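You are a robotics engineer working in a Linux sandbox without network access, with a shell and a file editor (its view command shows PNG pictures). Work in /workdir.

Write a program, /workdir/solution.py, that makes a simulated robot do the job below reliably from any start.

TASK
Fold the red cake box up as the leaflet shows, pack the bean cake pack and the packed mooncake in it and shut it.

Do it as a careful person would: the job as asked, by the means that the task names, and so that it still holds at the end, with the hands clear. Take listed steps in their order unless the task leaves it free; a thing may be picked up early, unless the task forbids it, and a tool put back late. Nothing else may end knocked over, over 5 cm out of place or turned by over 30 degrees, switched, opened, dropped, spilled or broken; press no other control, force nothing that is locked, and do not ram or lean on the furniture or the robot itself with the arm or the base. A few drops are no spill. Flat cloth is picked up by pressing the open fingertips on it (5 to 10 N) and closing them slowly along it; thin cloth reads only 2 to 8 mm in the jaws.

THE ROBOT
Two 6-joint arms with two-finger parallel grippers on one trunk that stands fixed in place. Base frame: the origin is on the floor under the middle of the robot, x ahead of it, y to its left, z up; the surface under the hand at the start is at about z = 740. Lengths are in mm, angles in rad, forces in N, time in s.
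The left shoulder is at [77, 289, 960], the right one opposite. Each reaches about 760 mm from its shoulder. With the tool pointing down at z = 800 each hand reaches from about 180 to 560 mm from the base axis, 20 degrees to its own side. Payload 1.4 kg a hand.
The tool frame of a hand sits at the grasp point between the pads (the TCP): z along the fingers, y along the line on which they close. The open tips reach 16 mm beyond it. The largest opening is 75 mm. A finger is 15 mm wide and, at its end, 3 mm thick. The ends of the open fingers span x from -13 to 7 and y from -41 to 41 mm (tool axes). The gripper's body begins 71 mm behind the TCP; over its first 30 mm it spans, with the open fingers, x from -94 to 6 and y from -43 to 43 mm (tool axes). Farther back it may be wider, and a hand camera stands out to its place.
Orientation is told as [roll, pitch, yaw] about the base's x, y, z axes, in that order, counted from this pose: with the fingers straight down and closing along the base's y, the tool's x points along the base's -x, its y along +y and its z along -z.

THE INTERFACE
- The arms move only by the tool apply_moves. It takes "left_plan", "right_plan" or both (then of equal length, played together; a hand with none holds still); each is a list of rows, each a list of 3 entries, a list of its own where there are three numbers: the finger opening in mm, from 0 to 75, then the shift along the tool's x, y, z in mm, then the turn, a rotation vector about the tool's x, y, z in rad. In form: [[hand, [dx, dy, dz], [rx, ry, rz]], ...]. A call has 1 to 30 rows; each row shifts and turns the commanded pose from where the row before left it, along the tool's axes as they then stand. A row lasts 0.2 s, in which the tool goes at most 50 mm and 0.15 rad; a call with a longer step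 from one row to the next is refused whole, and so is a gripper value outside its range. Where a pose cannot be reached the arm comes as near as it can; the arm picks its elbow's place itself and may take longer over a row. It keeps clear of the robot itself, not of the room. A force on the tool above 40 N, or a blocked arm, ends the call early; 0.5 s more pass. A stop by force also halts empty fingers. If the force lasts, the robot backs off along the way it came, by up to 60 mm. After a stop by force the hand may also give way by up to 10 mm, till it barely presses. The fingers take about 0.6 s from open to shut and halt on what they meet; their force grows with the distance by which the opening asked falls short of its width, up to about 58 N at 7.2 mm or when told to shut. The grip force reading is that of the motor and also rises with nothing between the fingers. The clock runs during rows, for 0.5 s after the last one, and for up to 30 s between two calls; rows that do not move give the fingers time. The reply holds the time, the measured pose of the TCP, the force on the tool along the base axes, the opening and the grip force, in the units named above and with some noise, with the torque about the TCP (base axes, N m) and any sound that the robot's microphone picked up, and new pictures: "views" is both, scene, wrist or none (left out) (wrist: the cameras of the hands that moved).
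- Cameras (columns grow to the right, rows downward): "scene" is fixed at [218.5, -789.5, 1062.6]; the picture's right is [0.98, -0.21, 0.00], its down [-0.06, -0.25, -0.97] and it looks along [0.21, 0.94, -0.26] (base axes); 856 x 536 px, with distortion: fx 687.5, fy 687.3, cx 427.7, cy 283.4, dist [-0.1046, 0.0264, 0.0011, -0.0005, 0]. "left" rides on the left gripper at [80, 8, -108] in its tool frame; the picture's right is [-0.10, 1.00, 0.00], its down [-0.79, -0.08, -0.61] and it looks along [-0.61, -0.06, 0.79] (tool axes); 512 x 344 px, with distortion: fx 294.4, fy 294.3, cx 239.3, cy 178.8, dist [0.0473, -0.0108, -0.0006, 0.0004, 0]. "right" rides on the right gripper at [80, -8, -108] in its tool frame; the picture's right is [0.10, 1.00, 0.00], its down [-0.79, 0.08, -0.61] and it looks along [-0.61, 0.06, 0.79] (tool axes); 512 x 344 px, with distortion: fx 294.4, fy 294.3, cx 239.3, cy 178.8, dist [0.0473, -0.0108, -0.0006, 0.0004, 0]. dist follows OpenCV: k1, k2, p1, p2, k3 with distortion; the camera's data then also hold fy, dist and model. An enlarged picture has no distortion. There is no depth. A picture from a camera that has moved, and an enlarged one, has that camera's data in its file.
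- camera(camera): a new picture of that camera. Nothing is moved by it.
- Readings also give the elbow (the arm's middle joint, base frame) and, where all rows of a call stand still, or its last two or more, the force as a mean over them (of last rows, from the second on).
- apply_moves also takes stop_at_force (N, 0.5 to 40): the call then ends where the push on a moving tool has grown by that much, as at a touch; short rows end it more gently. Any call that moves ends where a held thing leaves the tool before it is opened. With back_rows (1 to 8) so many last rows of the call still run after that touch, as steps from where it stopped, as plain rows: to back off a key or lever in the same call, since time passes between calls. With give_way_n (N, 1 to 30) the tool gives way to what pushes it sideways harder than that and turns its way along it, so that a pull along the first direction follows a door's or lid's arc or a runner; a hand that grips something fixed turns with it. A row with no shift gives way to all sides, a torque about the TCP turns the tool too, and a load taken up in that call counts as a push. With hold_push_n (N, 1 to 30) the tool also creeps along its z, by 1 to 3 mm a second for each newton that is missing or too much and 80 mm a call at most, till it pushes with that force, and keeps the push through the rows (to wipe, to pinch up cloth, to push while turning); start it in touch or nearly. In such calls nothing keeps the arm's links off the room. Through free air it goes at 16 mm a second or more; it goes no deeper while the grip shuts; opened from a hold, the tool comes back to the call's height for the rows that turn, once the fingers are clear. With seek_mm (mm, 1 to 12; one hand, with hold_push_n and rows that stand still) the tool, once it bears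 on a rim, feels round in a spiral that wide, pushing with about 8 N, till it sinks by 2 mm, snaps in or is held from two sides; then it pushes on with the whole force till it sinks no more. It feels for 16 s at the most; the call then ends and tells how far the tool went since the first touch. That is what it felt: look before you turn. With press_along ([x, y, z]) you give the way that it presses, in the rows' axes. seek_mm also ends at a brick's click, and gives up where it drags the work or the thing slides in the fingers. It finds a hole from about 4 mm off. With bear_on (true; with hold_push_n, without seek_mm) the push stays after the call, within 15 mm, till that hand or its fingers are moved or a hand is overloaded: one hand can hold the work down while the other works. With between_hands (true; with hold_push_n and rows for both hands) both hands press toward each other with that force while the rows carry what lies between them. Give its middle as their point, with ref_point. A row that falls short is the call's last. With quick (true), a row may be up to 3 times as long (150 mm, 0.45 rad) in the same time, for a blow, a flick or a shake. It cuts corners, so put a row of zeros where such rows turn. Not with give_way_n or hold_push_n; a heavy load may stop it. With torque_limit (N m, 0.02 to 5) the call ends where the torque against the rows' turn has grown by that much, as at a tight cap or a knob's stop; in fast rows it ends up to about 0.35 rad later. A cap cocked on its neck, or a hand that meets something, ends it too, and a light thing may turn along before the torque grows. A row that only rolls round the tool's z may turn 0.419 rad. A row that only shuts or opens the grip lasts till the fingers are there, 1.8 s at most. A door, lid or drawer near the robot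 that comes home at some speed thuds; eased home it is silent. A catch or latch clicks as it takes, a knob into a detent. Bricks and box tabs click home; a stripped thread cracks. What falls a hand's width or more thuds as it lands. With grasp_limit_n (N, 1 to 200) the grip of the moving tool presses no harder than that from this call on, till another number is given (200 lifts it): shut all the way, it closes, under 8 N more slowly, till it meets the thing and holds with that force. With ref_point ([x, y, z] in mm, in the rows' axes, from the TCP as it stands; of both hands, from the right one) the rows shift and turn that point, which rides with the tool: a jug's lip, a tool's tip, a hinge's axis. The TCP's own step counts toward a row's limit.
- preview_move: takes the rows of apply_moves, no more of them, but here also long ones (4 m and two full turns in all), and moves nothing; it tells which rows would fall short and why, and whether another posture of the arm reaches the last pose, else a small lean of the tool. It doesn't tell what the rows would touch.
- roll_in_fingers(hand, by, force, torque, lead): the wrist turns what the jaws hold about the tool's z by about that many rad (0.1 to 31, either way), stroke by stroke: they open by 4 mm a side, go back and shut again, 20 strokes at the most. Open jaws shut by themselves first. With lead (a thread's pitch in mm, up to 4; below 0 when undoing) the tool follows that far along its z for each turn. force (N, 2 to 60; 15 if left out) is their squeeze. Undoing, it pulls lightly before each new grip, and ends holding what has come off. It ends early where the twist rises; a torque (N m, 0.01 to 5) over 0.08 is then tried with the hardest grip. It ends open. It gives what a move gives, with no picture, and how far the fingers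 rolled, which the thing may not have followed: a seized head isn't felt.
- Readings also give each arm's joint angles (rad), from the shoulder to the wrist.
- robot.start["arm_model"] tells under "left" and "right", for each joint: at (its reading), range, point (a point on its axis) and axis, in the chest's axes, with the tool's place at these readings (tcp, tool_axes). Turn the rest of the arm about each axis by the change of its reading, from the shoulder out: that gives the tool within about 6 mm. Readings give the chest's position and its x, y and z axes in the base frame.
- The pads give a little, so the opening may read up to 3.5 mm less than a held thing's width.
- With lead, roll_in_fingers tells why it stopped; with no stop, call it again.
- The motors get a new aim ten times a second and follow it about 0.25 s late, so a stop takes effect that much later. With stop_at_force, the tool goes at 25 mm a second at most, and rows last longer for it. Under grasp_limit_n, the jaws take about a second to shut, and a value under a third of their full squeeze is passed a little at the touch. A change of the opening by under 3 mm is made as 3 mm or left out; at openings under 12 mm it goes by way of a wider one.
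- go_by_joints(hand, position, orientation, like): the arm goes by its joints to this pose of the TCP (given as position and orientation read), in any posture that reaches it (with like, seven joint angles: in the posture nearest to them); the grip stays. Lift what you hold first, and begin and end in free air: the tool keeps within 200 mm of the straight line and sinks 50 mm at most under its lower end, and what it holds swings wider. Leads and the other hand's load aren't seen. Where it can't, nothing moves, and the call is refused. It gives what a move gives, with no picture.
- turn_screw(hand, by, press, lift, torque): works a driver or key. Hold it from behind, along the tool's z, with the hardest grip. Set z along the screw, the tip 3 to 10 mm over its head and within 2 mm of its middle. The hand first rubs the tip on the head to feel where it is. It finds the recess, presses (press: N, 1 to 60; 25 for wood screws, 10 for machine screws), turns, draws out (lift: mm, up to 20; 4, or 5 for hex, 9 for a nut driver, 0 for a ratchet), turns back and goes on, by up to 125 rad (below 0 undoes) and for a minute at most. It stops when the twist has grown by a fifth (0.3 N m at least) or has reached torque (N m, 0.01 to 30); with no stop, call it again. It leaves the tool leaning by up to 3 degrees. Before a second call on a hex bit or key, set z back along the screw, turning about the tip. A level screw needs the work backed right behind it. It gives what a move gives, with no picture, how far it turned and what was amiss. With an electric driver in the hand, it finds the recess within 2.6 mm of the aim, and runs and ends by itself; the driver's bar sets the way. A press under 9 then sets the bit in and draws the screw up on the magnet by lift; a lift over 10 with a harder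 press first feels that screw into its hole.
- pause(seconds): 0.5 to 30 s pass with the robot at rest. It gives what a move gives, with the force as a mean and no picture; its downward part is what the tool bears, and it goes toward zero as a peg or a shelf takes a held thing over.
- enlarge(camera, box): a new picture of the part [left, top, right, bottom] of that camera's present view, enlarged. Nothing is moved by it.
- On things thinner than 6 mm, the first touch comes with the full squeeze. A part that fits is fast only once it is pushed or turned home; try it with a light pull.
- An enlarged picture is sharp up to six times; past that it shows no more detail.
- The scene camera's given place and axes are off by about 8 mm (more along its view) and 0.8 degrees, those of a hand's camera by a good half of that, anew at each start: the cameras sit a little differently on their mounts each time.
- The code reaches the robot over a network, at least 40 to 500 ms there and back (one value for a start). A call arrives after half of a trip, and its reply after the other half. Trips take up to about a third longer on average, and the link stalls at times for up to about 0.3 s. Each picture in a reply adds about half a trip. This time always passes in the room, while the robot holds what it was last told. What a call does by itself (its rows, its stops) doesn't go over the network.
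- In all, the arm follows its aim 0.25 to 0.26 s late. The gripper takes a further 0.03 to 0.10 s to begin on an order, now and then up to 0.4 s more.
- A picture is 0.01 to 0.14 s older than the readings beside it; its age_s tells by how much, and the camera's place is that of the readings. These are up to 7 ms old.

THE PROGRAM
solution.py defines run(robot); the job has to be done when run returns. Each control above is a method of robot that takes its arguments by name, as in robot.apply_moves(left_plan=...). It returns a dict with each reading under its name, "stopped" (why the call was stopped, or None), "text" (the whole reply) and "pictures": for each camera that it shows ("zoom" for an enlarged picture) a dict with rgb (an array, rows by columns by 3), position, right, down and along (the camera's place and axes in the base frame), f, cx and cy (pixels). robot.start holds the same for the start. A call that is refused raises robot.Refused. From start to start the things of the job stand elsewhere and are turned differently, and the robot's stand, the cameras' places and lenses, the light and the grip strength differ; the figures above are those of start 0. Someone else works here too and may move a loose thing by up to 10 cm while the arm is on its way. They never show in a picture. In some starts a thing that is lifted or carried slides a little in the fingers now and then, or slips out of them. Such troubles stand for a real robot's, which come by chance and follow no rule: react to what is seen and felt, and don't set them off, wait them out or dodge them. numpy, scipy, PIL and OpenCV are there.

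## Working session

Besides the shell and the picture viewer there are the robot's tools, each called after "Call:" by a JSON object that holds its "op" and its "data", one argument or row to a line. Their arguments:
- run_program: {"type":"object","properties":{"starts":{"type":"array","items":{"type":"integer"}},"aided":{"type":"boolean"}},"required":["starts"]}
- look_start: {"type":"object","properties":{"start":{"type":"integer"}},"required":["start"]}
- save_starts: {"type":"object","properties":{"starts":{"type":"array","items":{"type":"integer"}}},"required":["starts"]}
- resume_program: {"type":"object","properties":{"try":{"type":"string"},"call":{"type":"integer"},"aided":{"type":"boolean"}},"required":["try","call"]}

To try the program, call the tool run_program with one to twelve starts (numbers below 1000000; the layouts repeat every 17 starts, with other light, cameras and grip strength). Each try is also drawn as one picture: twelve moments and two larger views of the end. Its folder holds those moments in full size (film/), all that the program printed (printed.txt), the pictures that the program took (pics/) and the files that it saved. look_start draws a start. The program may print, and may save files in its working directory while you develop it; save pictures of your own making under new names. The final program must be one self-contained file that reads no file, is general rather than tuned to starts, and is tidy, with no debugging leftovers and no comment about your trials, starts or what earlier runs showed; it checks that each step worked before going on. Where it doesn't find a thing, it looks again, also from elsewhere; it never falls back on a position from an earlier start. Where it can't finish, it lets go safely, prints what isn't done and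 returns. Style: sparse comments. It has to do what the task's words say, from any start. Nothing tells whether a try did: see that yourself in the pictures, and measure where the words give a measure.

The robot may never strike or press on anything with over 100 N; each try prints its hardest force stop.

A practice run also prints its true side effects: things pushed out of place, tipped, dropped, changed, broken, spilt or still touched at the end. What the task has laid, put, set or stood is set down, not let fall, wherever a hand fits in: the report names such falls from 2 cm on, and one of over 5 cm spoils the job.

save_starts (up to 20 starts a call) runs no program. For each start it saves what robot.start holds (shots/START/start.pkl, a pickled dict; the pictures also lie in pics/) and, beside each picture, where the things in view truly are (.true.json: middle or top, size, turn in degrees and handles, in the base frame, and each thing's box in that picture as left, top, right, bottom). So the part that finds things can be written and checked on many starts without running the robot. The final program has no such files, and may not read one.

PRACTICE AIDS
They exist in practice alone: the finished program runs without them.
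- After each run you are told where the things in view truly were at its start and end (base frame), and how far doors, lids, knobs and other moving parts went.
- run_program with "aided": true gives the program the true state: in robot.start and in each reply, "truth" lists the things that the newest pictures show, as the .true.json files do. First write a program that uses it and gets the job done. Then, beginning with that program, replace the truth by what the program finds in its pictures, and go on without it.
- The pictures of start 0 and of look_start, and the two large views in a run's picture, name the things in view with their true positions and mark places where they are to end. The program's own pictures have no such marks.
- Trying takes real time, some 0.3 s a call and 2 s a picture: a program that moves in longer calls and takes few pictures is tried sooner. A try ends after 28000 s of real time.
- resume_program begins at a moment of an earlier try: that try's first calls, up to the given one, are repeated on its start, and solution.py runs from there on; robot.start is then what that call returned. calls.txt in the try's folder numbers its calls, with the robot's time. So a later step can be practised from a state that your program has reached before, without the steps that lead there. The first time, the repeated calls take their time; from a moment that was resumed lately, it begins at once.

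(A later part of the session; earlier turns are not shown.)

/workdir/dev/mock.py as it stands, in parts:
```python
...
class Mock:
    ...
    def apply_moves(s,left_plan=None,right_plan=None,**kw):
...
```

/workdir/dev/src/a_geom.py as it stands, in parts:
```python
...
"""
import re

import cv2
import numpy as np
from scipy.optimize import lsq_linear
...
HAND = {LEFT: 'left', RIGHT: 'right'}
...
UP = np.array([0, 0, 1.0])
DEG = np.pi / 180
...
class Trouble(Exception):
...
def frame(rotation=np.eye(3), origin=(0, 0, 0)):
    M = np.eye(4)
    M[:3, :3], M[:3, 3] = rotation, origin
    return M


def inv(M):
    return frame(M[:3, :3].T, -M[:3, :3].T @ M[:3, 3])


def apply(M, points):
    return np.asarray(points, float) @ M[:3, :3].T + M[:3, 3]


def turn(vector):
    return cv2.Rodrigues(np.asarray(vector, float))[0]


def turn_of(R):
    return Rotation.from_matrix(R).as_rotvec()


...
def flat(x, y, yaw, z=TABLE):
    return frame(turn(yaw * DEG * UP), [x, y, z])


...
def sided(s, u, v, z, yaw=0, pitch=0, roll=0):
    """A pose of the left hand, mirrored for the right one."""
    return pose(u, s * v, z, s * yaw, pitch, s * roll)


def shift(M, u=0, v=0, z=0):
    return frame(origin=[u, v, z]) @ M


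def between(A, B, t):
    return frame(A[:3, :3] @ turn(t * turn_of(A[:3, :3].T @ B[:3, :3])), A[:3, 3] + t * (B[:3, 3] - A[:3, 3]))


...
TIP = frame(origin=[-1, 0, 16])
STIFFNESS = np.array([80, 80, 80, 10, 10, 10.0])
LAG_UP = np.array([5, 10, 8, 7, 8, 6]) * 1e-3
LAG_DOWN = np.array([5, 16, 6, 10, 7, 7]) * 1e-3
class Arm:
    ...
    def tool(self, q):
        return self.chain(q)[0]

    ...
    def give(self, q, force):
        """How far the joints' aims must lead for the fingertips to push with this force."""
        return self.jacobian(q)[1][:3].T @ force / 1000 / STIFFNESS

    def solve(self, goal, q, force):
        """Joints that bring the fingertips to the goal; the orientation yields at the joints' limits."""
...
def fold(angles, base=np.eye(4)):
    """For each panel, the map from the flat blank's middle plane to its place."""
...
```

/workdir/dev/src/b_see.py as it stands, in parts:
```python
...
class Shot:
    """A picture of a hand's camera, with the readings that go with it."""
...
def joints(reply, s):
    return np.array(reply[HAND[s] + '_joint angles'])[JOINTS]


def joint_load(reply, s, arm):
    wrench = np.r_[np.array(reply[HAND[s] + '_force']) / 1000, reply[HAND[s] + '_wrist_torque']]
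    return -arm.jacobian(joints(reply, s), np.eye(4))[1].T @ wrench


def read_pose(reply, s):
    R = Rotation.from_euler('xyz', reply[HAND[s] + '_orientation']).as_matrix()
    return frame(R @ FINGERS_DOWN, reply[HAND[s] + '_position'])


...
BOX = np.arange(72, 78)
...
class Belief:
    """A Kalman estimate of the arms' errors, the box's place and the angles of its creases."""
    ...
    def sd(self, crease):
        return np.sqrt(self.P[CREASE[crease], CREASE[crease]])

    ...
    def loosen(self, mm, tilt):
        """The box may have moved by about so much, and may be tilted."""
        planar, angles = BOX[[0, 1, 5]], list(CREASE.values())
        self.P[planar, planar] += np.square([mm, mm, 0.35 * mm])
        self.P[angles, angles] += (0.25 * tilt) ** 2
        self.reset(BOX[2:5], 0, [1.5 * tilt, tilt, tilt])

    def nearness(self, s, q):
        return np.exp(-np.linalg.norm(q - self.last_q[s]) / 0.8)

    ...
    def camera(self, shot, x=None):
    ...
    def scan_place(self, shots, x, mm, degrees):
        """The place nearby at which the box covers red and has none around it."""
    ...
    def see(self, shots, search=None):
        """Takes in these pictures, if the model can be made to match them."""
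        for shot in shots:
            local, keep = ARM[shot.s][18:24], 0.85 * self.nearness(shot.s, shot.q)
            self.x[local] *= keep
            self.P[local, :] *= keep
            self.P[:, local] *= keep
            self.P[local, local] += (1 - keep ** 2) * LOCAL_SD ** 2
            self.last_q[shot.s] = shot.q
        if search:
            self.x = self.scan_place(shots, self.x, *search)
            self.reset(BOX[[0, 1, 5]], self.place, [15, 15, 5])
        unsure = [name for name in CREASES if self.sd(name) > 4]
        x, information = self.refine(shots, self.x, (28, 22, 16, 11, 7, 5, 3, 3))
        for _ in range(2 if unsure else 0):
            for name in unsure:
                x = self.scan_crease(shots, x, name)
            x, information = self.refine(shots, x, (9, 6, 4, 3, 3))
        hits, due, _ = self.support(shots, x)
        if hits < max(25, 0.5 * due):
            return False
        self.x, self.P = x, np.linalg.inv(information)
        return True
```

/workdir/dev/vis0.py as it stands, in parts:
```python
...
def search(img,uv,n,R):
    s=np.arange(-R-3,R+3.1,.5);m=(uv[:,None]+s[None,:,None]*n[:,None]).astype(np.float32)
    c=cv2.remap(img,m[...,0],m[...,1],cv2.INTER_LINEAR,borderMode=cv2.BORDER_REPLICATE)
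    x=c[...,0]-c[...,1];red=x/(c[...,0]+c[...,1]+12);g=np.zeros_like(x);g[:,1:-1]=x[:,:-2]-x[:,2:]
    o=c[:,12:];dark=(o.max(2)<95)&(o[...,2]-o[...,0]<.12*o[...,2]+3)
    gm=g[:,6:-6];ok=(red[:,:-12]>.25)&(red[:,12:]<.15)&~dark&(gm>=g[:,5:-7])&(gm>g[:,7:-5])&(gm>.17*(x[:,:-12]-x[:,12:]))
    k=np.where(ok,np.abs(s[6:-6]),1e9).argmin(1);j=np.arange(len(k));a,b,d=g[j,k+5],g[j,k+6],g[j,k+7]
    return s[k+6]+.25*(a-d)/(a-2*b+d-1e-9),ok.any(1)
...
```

```bash
cd /workdir; cat dev/boxm.py; ls shots/1 shots/1/pics; cat shots/1/pics/*scene.true.json | head -c 3000; ls runs/078_start1 | head -30; nproc
```

```text
import numpy as np
from kin import *
def rect(u0,u1,v0,v1): return [(u0,v0),(u1,v0),(u1,v1),(u0,v1)]
def mirror(P,su=1,sv=1): return [(u*su,v*sv) for u,v in P]
EAR=[(64.5,85),(127,85),(124.5,115),(111,140),(67.5,140),(64.5,137)]
WING=[(131,77),(243,77),(218,133),(180,133),(165,124),(150,112),(138,98),(132,86)]
TUCK=[(249.5,-72),(290,-72),(299.5,-69),(307,-62),(309.5,-52),(309.5,52),(307,62),(299.5,69),(290,72),(249.5,72)]
# name: parent, point on hinge (u,v), outward direction, outline in the flat blank
PAN={'base':(None,None,None,rect(-61.5,61.5,-88.2,88.2)),
 'front':('base',(-61.5,0),(-1,0),rect(-129.3,-61.5,-85,85)),
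 'back':('base',(61.5,0),(1,0),rect(61.5,129.6,-85,85)),
 'lid':('back',(129.6,0),(1,0),rect(129.6,249.5,-77,77)),
 'tuck':('lid',(249.5,0),(1,0),TUCK)}
for _n,_s in (('l',1),('r',-1)):
    PAN[_n+'fe']=('front',(0,85*_s),(0,_s),mirror(EAR,-1,_s))
    PAN[_n+'be']=('back',(0,85*_s),(0,_s),mirror(EAR,1,_s))
    PAN[_n+'wing']=('lid',(0,77*_s),(0,_s),mirror(WING,1,_s))
    PAN[_n+'out']=('base',(0,88.2*_s),(0,_s),mirror(rect(-62.7,62.7,88.2,156.3),1,_s))
    PAN[_n+'top']=(_n+'out',(0,156.3*_s),(0,_s),mirror(rect(-60,60,156.3,163.1),1,_s))
    PAN[_n+'in']=(_n+'top',(0,163.1*_s),(0,_s),mirror([(-58.5,163.1),(58.5,163.1),(55.5,227.5),(-55.5,227.5)],1,_s))
TRUTH={'front wall':'front','back wall':'back','lid':'lid','tuck flap':'tuck'}
for _n,_w in (('l','left'),('r','right')):
    TRUTH.update({_w+' front ear':_n+'fe',_w+' back ear':_n+'be',_w+' lid wing':_n+'wing',_w+' outer wall':_n+'out',_w+' wall top':_n+'top',_w+' inner wall':_n+'in'})
def frames(A):
    """flat-blank coordinates (mid plane z=0) -> box frame"""
    F={'base':T(np.eye(3),[0,0,1.5])}
    for n,(par,p,d,_) in PAN.items():
        if par:
            R=rod(np.array([d[1],-d[0],0.]),np.radians(A.get(n,0)));p=np.array([*p,0.])
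            F[n]=F[par]@T(R,p-R@p)
    return F
def pt(A,n,u,v,w=0): return (frames(A)[n]@[u,v,w,1])[:3]
def sdist(P,poly):
    poly=np.array(poly,float);a=poly;b=np.roll(poly,-1,0);e=b-a
    d=P[:,None,:2]-a;t=np.clip((d*e).sum(2)/(e*e).sum(1),0,1);r=np.linalg.norm(d-t[...,None]*e,axis=2).min(1)
    c=e[:,0]*d[...,1]-e[:,1]*d[...,0];ins=(c>=0).all(1)|(c<=0).all(1)
    return np.hypot(np.where(ins,0,r),P[:,2])-1.5
def hand(op):
    """tool-frame points: part -> (points, radius)"""
    f=[]
    for h in np.arange(0,76,4):
        t=3+.2*h if h<20 else 7+(h-20)*.35; x0=-7-.37*h if h<16 else -13-(h-16)*1.3
        for x in np.linspace(x0,6,int((6-x0)/5)+2):
            for y in (0,t/2,t):
                f+=[(x,s*(op/2+y),16-h) for s in (1,-1)]
    f=np.array(f);g=np.mgrid[-94:7:6.25,-43:44:7.16,-101:-70:7.5].reshape(3,-1).T
    return dict(tip=(f[f[:,2]>-5],0),fing=(f[f[:,2]<=-5],0),body=(g,0),cam=(np.array([[80.,0,-108]]),20),stick=(np.linspace([6,0,-100],[75,0,-115],10),7),
       j6=(np.linspace([-44,0,-110],[-44,0,-240],14),32))
def clear(K,q,op,B,A):
    M,J,P=K.fk(q,True);M=np.linalg.inv(B)@M;H={k:(p@M[:3,:3].T+M[:3,3],r) for k,(p,r) in hand(op).items()}
    Bi=np.linalg.inv(B);w=(M@[-44,0,-166,1])[:3];ax=Bi[:3,:3]@J[3:,4];ax=ax*np.sign(ax@(w-(Bi@[*P[0],1])[:3]))
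    H['j5']=(np.linspace(w,w+60*ax,6),32);F=frames(A);o={}
    for k,(p,r) in H.items():
        o[k,'table']=p[:,2].min()-r
        for n,f in F.items(): o[k,n]=sdist((p-f[:3,3])@f[:3,:3],PAN[n][3]).min()-r
    return o
shots/1:
pics
start.pkl

shots/1/pics:
000_left.json
000_left.png
000_left.true.json
000_right.json
000_right.png
000_right.true.json
000_scene.json
000_scene.png
000_scene.true.json
{"time_s": 0.0, "things": [{"name": "red cake box", "centre": [379.0, 122.0, 741.0], "size": [176.0, 123.0, 3.0], "yaw": -80.0, "tilt": 0, "foot_top_z": [740.0, 743.0], "box": [396, 350, 526, 419]}, {"name": "bean cake pack", "centre": [292.0, -196.0, 750.0], "size": [75.0, 48.0, 20.0], "yaw": 46.0, "tilt": 0, "foot_top_z": [740.0, 760.0], "box": [561, 301, 619, 326]}, {"name": "red cake box inside", "top": [383.0, 123.0, 743.0], "size": [132.0, 96.0], "yaw": -80.0}, {"name": "packed mooncake", "centre": [425.0, -250.0, 751.0], "size": [55.0, 55.0, 22.0], "yaw": -151.0, "tilt": 0, "foot_top_z": [740.0, 762.0], "box": [501, 284, 538, 305]}, {"name": "red cake box left outer wall", "centre": [359.0, 243.0, 741.0], "moves": "turns", "axis": [0.99, 0.17, 0.0], "pivot": [365.0, 209.0, 741.0], "now": 0.0, "shut_open": [90.0, 0.0], "box": [376, 404, 508, 449]}, {"name": "red cake box front wall", "centre": [286.0, 106.0, 741.0], "moves": "turns", "axis": [-0.17, 0.99, 0.0], "pivot": [319.0, 112.0, 741.0], "now": 0.0, "shut_open": [90.0, 0.0], "box": [507, 360, 578, 425]}, {"name": "red cake box left front ear", "centre": [268.0, 217.0, 741.0], "handles": [[268.0, 239.0, 741.0]], "moves": "turns", "axis": [0.99, 0.17, 0.0], "pivot": [270.0, 189.0, 741.0], "now": -0.0, "shut_open": [90.0, 0.0], "box": [504, 416, 570, 449]}, {"name": "red cake box left wall top", "centre": [353.0, 280.0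, 741.0], "moves": "turns", "axis": [0.99, 0.17, 0.0], "pivot": [353.0, 276.0, 741.0], "now": 0.0, "shut_open": [90.0, 0.0], "box": [378, 431, 495, 450]}, {"name": "red cake box back wall", "centre": [474.0, 138.0, 741.0], "moves": "turns", "axis": [0.17, -0.99, 0.0], "pivot": [440.0, 132.0, 741.0], "now": -0.0, "shut_open": [90.0, 0.0], "box": [340, 346, 434, 404]}, {"name": "red cake box left back ear", "centre": [453.0, 249.0, 741.0], "handles": [[446.0, 270.0, 741.0]], "moves": "turns", "axis": [0.99, 0.17, 0.0], "pivot": [460.0, 222.0, 741.0], "now": 0.0, "shut_open": [90.0, 0.0], "box": [333, 396, 394, 426]}, {"name": "red cake box left inner wall", "centre": [347.0, 316.0, 741.0], "handles": [[342.0, 341.0, 741.0]], "moves": "turns", "axis": [0.99, 0.17, 0.0], "pivot": [352.0, 283.0, 741.0], "now": 0.0, "shut_open": [90.0, 0.0], "box": [358, 434, 494, 487]}, {"name": "red cake box right outer wall", "centre": [400.0, 1.0, 741.0], "moves": "turns", "axis": [-0.99, -0.17, 0.0], "pivot": [394.0, 35.0, 741.0], "now": 0.0, "shut_open": [90.0, 0.0], "box": [435, 335, 533, 360]}, {"name": "red cake box right front ear", "centre": [305.0, -5.0, 741.0], "handles": [[313.0, -26.0, 741.0]], "moves": "turns", "axis": [-0.99, -0.17, 0.0], "pivot": [299.0, 22.0, 741.0], "now": -0.0, "shut_open": [90.0, 0.0], "box": [528, 346, 576, 365]}, {"name": "red cake box right back ear", "centre": [491.0, 27.0, 741.0], "handles": [[491.0, 5.0, 741.0]], "moves": "turns", "axis": [-0.99, -0.17, 0.0], "pivot": [489.0, 54.0, 741.0], "now": 0.0, "shut_open": [90.0, 0.0], "box": [388, 334, 441, 351calls.txt
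film
film.png
pics
printed.txt
solution.py
2
```

View /workdir/start0/pics/000_scene.png

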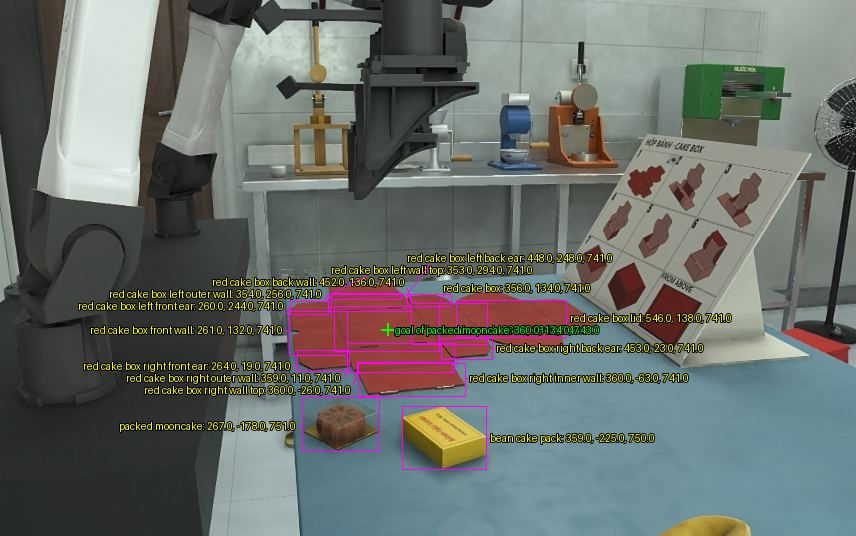

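```bash
cd /workdir; df -h . | tail -1; cat > dev/src/c_move.py <<'EOF'
# ---------------------------------------------------------------- moving

class Stopped(Trouble):
    pass


class Way(NamedTuple):
    """A waypoint: the fingertips' pose, the force they push with, the jaws' opening. None keeps what was."""
    pose: np.ndarray = None
    force: np.ndarray = 0
    opening: float = None


def steps_between(A, B, mm, rad):
    return max(np.linalg.norm(B[:3, 3] - A[:3, 3]) / mm, np.linalg.norm(turn_of(A[:3, :3].T @ B[:3, :3])) / rad)


def fractions(count):
    count = max(1, int(np.ceil(count)))
    return np.arange(1, count + 1) / count


class Rig:
    """Moves the hands in the box's frame, making up for the arms' errors, friction and softness."""

    def __init__(self, robot):
        self.robot, self.reply, self.belief = robot, robot.start, Belief(robot.start)
        self.opening = {s: 75 for s in HAND}
        self.heard, self.holder, self.locked = '', None, set()
        self.settle()

    def settle(self):
        self.aim = {s: read_pose(self.reply, s) for s in HAND}
        self.state = {s: (joints(self.reply, s), np.zeros(6), np.zeros(3)) for s in HAND}

    @property
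    def box(self):
        return flat(*self.belief.place)

    def gap(self, s):
        return self.reply[HAND[s] + '_opening']

    def tip(self, s):
        load = joint_load(self.reply, s, self.belief.arms[s])
        return inv(self.box) @ self.belief.tool(s, joints(self.reply, s), load)[0] @ TIP

    def true_tip(self, s, q, lead, force):
        load = (lead + self.belief.arms[s].give(q, force)) * STIFFNESS
        return self.belief.tool(s, q, load)[0] @ TIP

    def planned(self, s):
        return inv(self.box) @ self.true_tip(s, *self.state[s])

    def advance(self, s, state, goal, force):
        """The joints, their lead over friction and the force in the next row."""
        arm, (q, lead, _) = self.belief.arms[s], state
        error = arm.tool(q) @ TIP @ inv(self.true_tip(s, q, lead, force))
        new, miss, lean = arm.solve(error @ goal, q, force)
        if miss > 8 or lean > 30:
            raise Stopped(f'a place is out of the {HAND[s]} hand\'s reach')
        return new, np.clip(lead + 3 * (new - q), -LAG_DOWN, LAG_UP), force

    def complete(self, s, ways):
        path = [Way(self.planned(s), self.box[:3, :3].T @ self.state[s][2], self.opening[s])]
        for way in ways if isinstance(ways, list) else [ways]:
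            pose, force, opening = way if isinstance(way, Way) else Way(way)
            path.append(Way(path[-1].pose if pose is None else pose, force * np.ones(3),
                            path[-1].opening if opening is None else opening))
        return path

    def go(self, ways, step=25, smooth=False, **options):
        """Takes the hands through their waypoints together; with smooth, the opening changes along the way."""
        paths = {s: self.complete(s, way) for s, way in ways.items()}
        box, state, rows = self.box, dict(self.state), []
        for i in range(1, max(map(len, paths.values()))):
            legs = {s: [path[min(k, len(path) - 1)] for k in (i - 1, i)] for s, path in paths.items()}
            for t in fractions(max(max(steps_between(a.pose, b.pose, step, 0.09), np.linalg.norm(b.force - a.force) / 2)
                                   for a, b in legs.values())):
                rows.append({})
                for s, (a, b) in legs.items():
                    force = box[:3, :3] @ (a.force + t * (b.force - a.force))
                    q, lead, _ = state[s] = self.advance(s, state[s], box @ between(a.pose, b.pose, t), force)
                    arm, opening = self.belief.arms[s], a.opening + t * (b.opening - a.opening) if smooth else b.opening
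                    rows[-1][s] = arm.tool(q + lead + arm.give(q, force)), float(opening)
        self.state = state
        self.send(rows, **options)

    def work(self, s, ways, press=12, counter=0.5, **options):
        """One hand works while the other holds the box down and pushes back."""
        braced = [Way(force=-press * UP - counter * way.force * [1, 1, 0]) for way in self.complete(s, ways)[1:]]
        self.go({s: ways, -s: braced}, **options)

    def send(self, rows, carrying=False, **options):
        while rows:
            fine, last = [], self.aim
            for row in rows:
                count = max(steps_between(last[s], row[s][0], 40, 0.14) for s in row)
                fine += [{s: (between(last[s], aim, t), opening) for s, (aim, opening) in row.items()} for t in fractions(count)]
                last = {s: row[s][0] for s in row}
            batch, rows, plans = fine[:30], fine[30:], {}
            for s in last:
                aims = [self.aim[s]] + [row[s][0] for row in batch]
                moves = [inv(A) @ B for A, B in zip(aims, aims[1:])]
                plans[HAND[s] + '_plan'] = [[row[s][1], M[:3, 3].tolist(), turn_of(M[:3, :3]).tolist()] for row, M in zip(batch, moves)]
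            self.reply = self.robot.apply_moves(**plans, **options)
            self.heard += str(self.reply.get('heard') or '')
            short = [f'{key}: {value}' for key, value in self.reply.items() if 'out of reach' in key]
            why = self.reply['stopped'] or (short and short[0])
            number = why and re.search(r'row (\d+)', why)
            done = min(int(number[1]), len(batch)) if number else len(batch)
            for s, (aim, opening) in batch[done - 1].items():
                self.aim[s], self.opening[s] = aim, opening
            if why and 'held thing left' in why and not carrying:
                rows = [{**{s: (self.aim[s], float(self.opening[s])) for s in HAND}, **row} for row in fine[done - 1:]]
                self.aim = {s: read_pose(self.reply, s) for s in HAND}
                rows[:0] = [{s: (between(self.aim[s], aim, t), o) for s, (aim, o) in rows[0].items()} for t in (0.3, 0.6)]
            elif why:
                idle = {s: (self.aim[s], self.state[s]) for s in HAND if short and s not in last}
                self.settle()
                for s, kept in idle.items():
                    self.aim[s], self.state[s] = kept
                for s in last if short else ():
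                    self.aim[s] = self.aim_by_torque(s)
                raise Stopped(why)

    def aim_by_torque(self, s):
        arm = self.belief.arms[s]
        return arm.tool(joints(self.reply, s) + joint_load(self.reply, s, arm) / STIFFNESS)

    def grip(self, s, opening, rows=3, **options):
        self.go({s: [Way(opening=opening)] * rows}, **options)

    def shoot(self, hands=HAND):
        replies = {s: {**self.reply, **self.robot.camera(camera=HAND[s])} for s in hands}
        return [Shot(reply, s, self.belief.arms[s]) for s, reply in replies.items()]

    def glance(self, *hands):
        return self.belief.see(self.shoot(hands or HAND))


def viewing(s, yaw, pitch, roll, target, distance):
    """The pose in which the hand's camera looks at the target from this distance."""
    M = sided(s, 0, 0, 0, yaw, pitch, roll)
    sight = np.array([81, 8 * s, -124]) + distance * np.array([-0.61, -0.06 * s, 0.79])
    return shift(M, *(np.multiply(target, [1, s, 1]) - M[:3, :3] @ sight))


OUTLOOKS = [(-60, -15, 0, (20, 0, 70), 400), (-90, -5, 0, (20, 30, 50), 400), (-25, -10, -25, (40, 20, 50), 380),
            (-90, -25, 0, (0, -20, 40), 380)]


def resting(s, k=0):
    return Way(viewing(s, *OUTLOOKS[k]), opening=75)


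def look(rig, *creases):
    """Finds the box again with the free hands' cameras, and from elsewhere till these creases are made out."""
    belief, free, seen = rig.belief, [s for s in HAND if s != rig.holder], False
    for k in range(len(OUTLOOKS)):
        rig.go({s: [resting(s, k), Way()] for s in free})
        shots = rig.shoot()
        seen = belief.see(shots) or seen or belief.see(shots, search=(130, 35))
        if seen and all(belief.sd(name) < 3 for name in creases):
            break
    if k:
        rig.go({s: resting(s) for s in free})
    if not seen:
        raise Trouble('the box cannot be made out')


def back_off(rig, hands=HAND):
    """Lets go and draws the hands back along their fingers, then aside."""
    rig.holder = None
    for s in hands:
        M = rig.planned(s)
        back = M @ frame(origin=[0, 0, -np.clip(130 - M[2, 3], 20, 100)])
        aside = shift(back, v=s * max(190 - s * back[1, 3], 0), z=max(110 - back[2, 3], 0))
        for ways in ([Way(opening=min(rig.gap(s) + 16, 75))] * 3, [back], [aside]):
            try:
                rig.go({s: ways}, step=15)
            except Stopped:
                pass


def ensure(rig, what, done, action, tries=4):
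    """Repeats the action till the pictures show that it has worked."""
    for attempt in range(tries):
        if done():
            return
        try:
            action(attempt)
        except Stopped as stop:
            print(f'{what}: {stop}')
            back_off(rig)
            rig.belief.loosen(15, 2)
            look(rig)
    if not done():
        raise Trouble(what)


EOF
python3 - <<'EOF'
import re
p='/workdir/dev/src/a_geom.py';s=open(p).read()
s=s.replace("import re\n\nimport cv2","import re\nfrom typing import NamedTuple\n\nimport cv2")
s=s.replace('''def shift(M, u=0''','''def rolled(s, place, roll, pitch):
    """The pads stay parallel to the box's sides while the wrist leans outward."""
    return frame(turn([-s * roll * DEG, 0, 0]), place) @ pose(0, 0, 0, 0, pitch)


def leaning(s, u, v, z, lean=30, yaw=-90):
    return sided(s, u, v, z, yaw, -lean)


def shift(M, u=0''')
s=s.rstrip('\n')+'''


def spot(angles, name, u, v, w=0):
    """Where a point of the blank, w off its middle plane, stands with the creases at these angles."""
    return apply(fold(angles)[name], [u, v, w])


'''
open(p,'w').write(s)
p='/workdir/dev/src/b_see.py';s=open(p).read()
s=s.replace('''        if search:
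            self.x = self.scan_place(shots, self.x, *search)
''','''        before = self.x.copy(), self.P.copy()
        if search:
            self.x = self.scan_place(shots, self.x, *search)
''').replace('''        if hits < max(25, 0.5 * due):
            return False''','''        if hits < max(25, 0.5 * due):
            self.x, self.P = before
            return False''')
s=s.replace('''    def nearness(self''','''    def moved(self, place, mm):
        self.x[BOX[[0, 1, 5]]] = place
        self.loosen(mm, 0.3)

    def nearness(self''')
open(p,'w').write(s.rstrip('\n')+'\n\n\n')
EOF
grep -h "out of reach\|held thing\|force" runs/0[3-7]*/printed.txt | grep -i "short\|row" | sort | uniq -c | sort -rn | head -12 | cut -c1-330
```

```text
/dev/vda        252G  2.5G   79G   3% /
      1 {'stopped': 'stopped in row 4 (left hand): the held thing left the tool; the commanded pose is now the measured one', 'time': 342.2, 'left_position': [383.4, 212.1, 806.8], 'left_orientation': [-0.677, -0.241, 0.105], 'left_force': [-0.1, 0.0, 2.6], 'left_wrist_torque': [0.02, -0.03, -0.02], 'left_opening': 24.8, 'left_f
      1 base2.Short: ['stopped in row 4 (left hand): the held thing left the tool; the commanded pose is now the measured one']
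      1 base2.Short: ['stopped in row 17 (right hand): the force on the tool passed its limit at 60 N (the readings are from after the stop); the commanded pose is now the measured one']
      1 base2.Short: ['stopped in row 10 (right hand): the force on the tool passed its limit at 40 N (the readings are from after the stop); the commanded pose is now the measured one']
      1 base2.Short: ['left hand out of reach, approached as far as the arm can: row 3 (row 3: the arm would meet the other arm; short by 3.0 mm and 0.087 rad)', 'stopped in row 3 (right hand): the force on the tool passed its limit at 47 N (the readings are from after the stop) (forearm on the other arm); the commanded pose is 
      1 base2.Short: ["right hand out of reach, approached as far as the arm can: row 1 (row 1: the arm can't take that pose from this posture; short by 0.0 mm and 0.07 rad)"]
      1 base2.Short: ["left hand out of reach, approached as far as the arm can: row 5 (row 5: the arm would meet the robot's body; short by 30.0 mm and 0.017 rad)"]
      1 base2.Short: ["left hand out of reach, approached as far as the arm can: row 4 (row 4: the arm would meet the robot's body; short by 14.0 mm and 0.07 rad)"]
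      1 base2.Short: ["left hand out of reach, approached as far as the arm can: row 1 (row 1: the arm can't take that pose from this posture; short by 0.0 mm and 0.07 rad)"]
```

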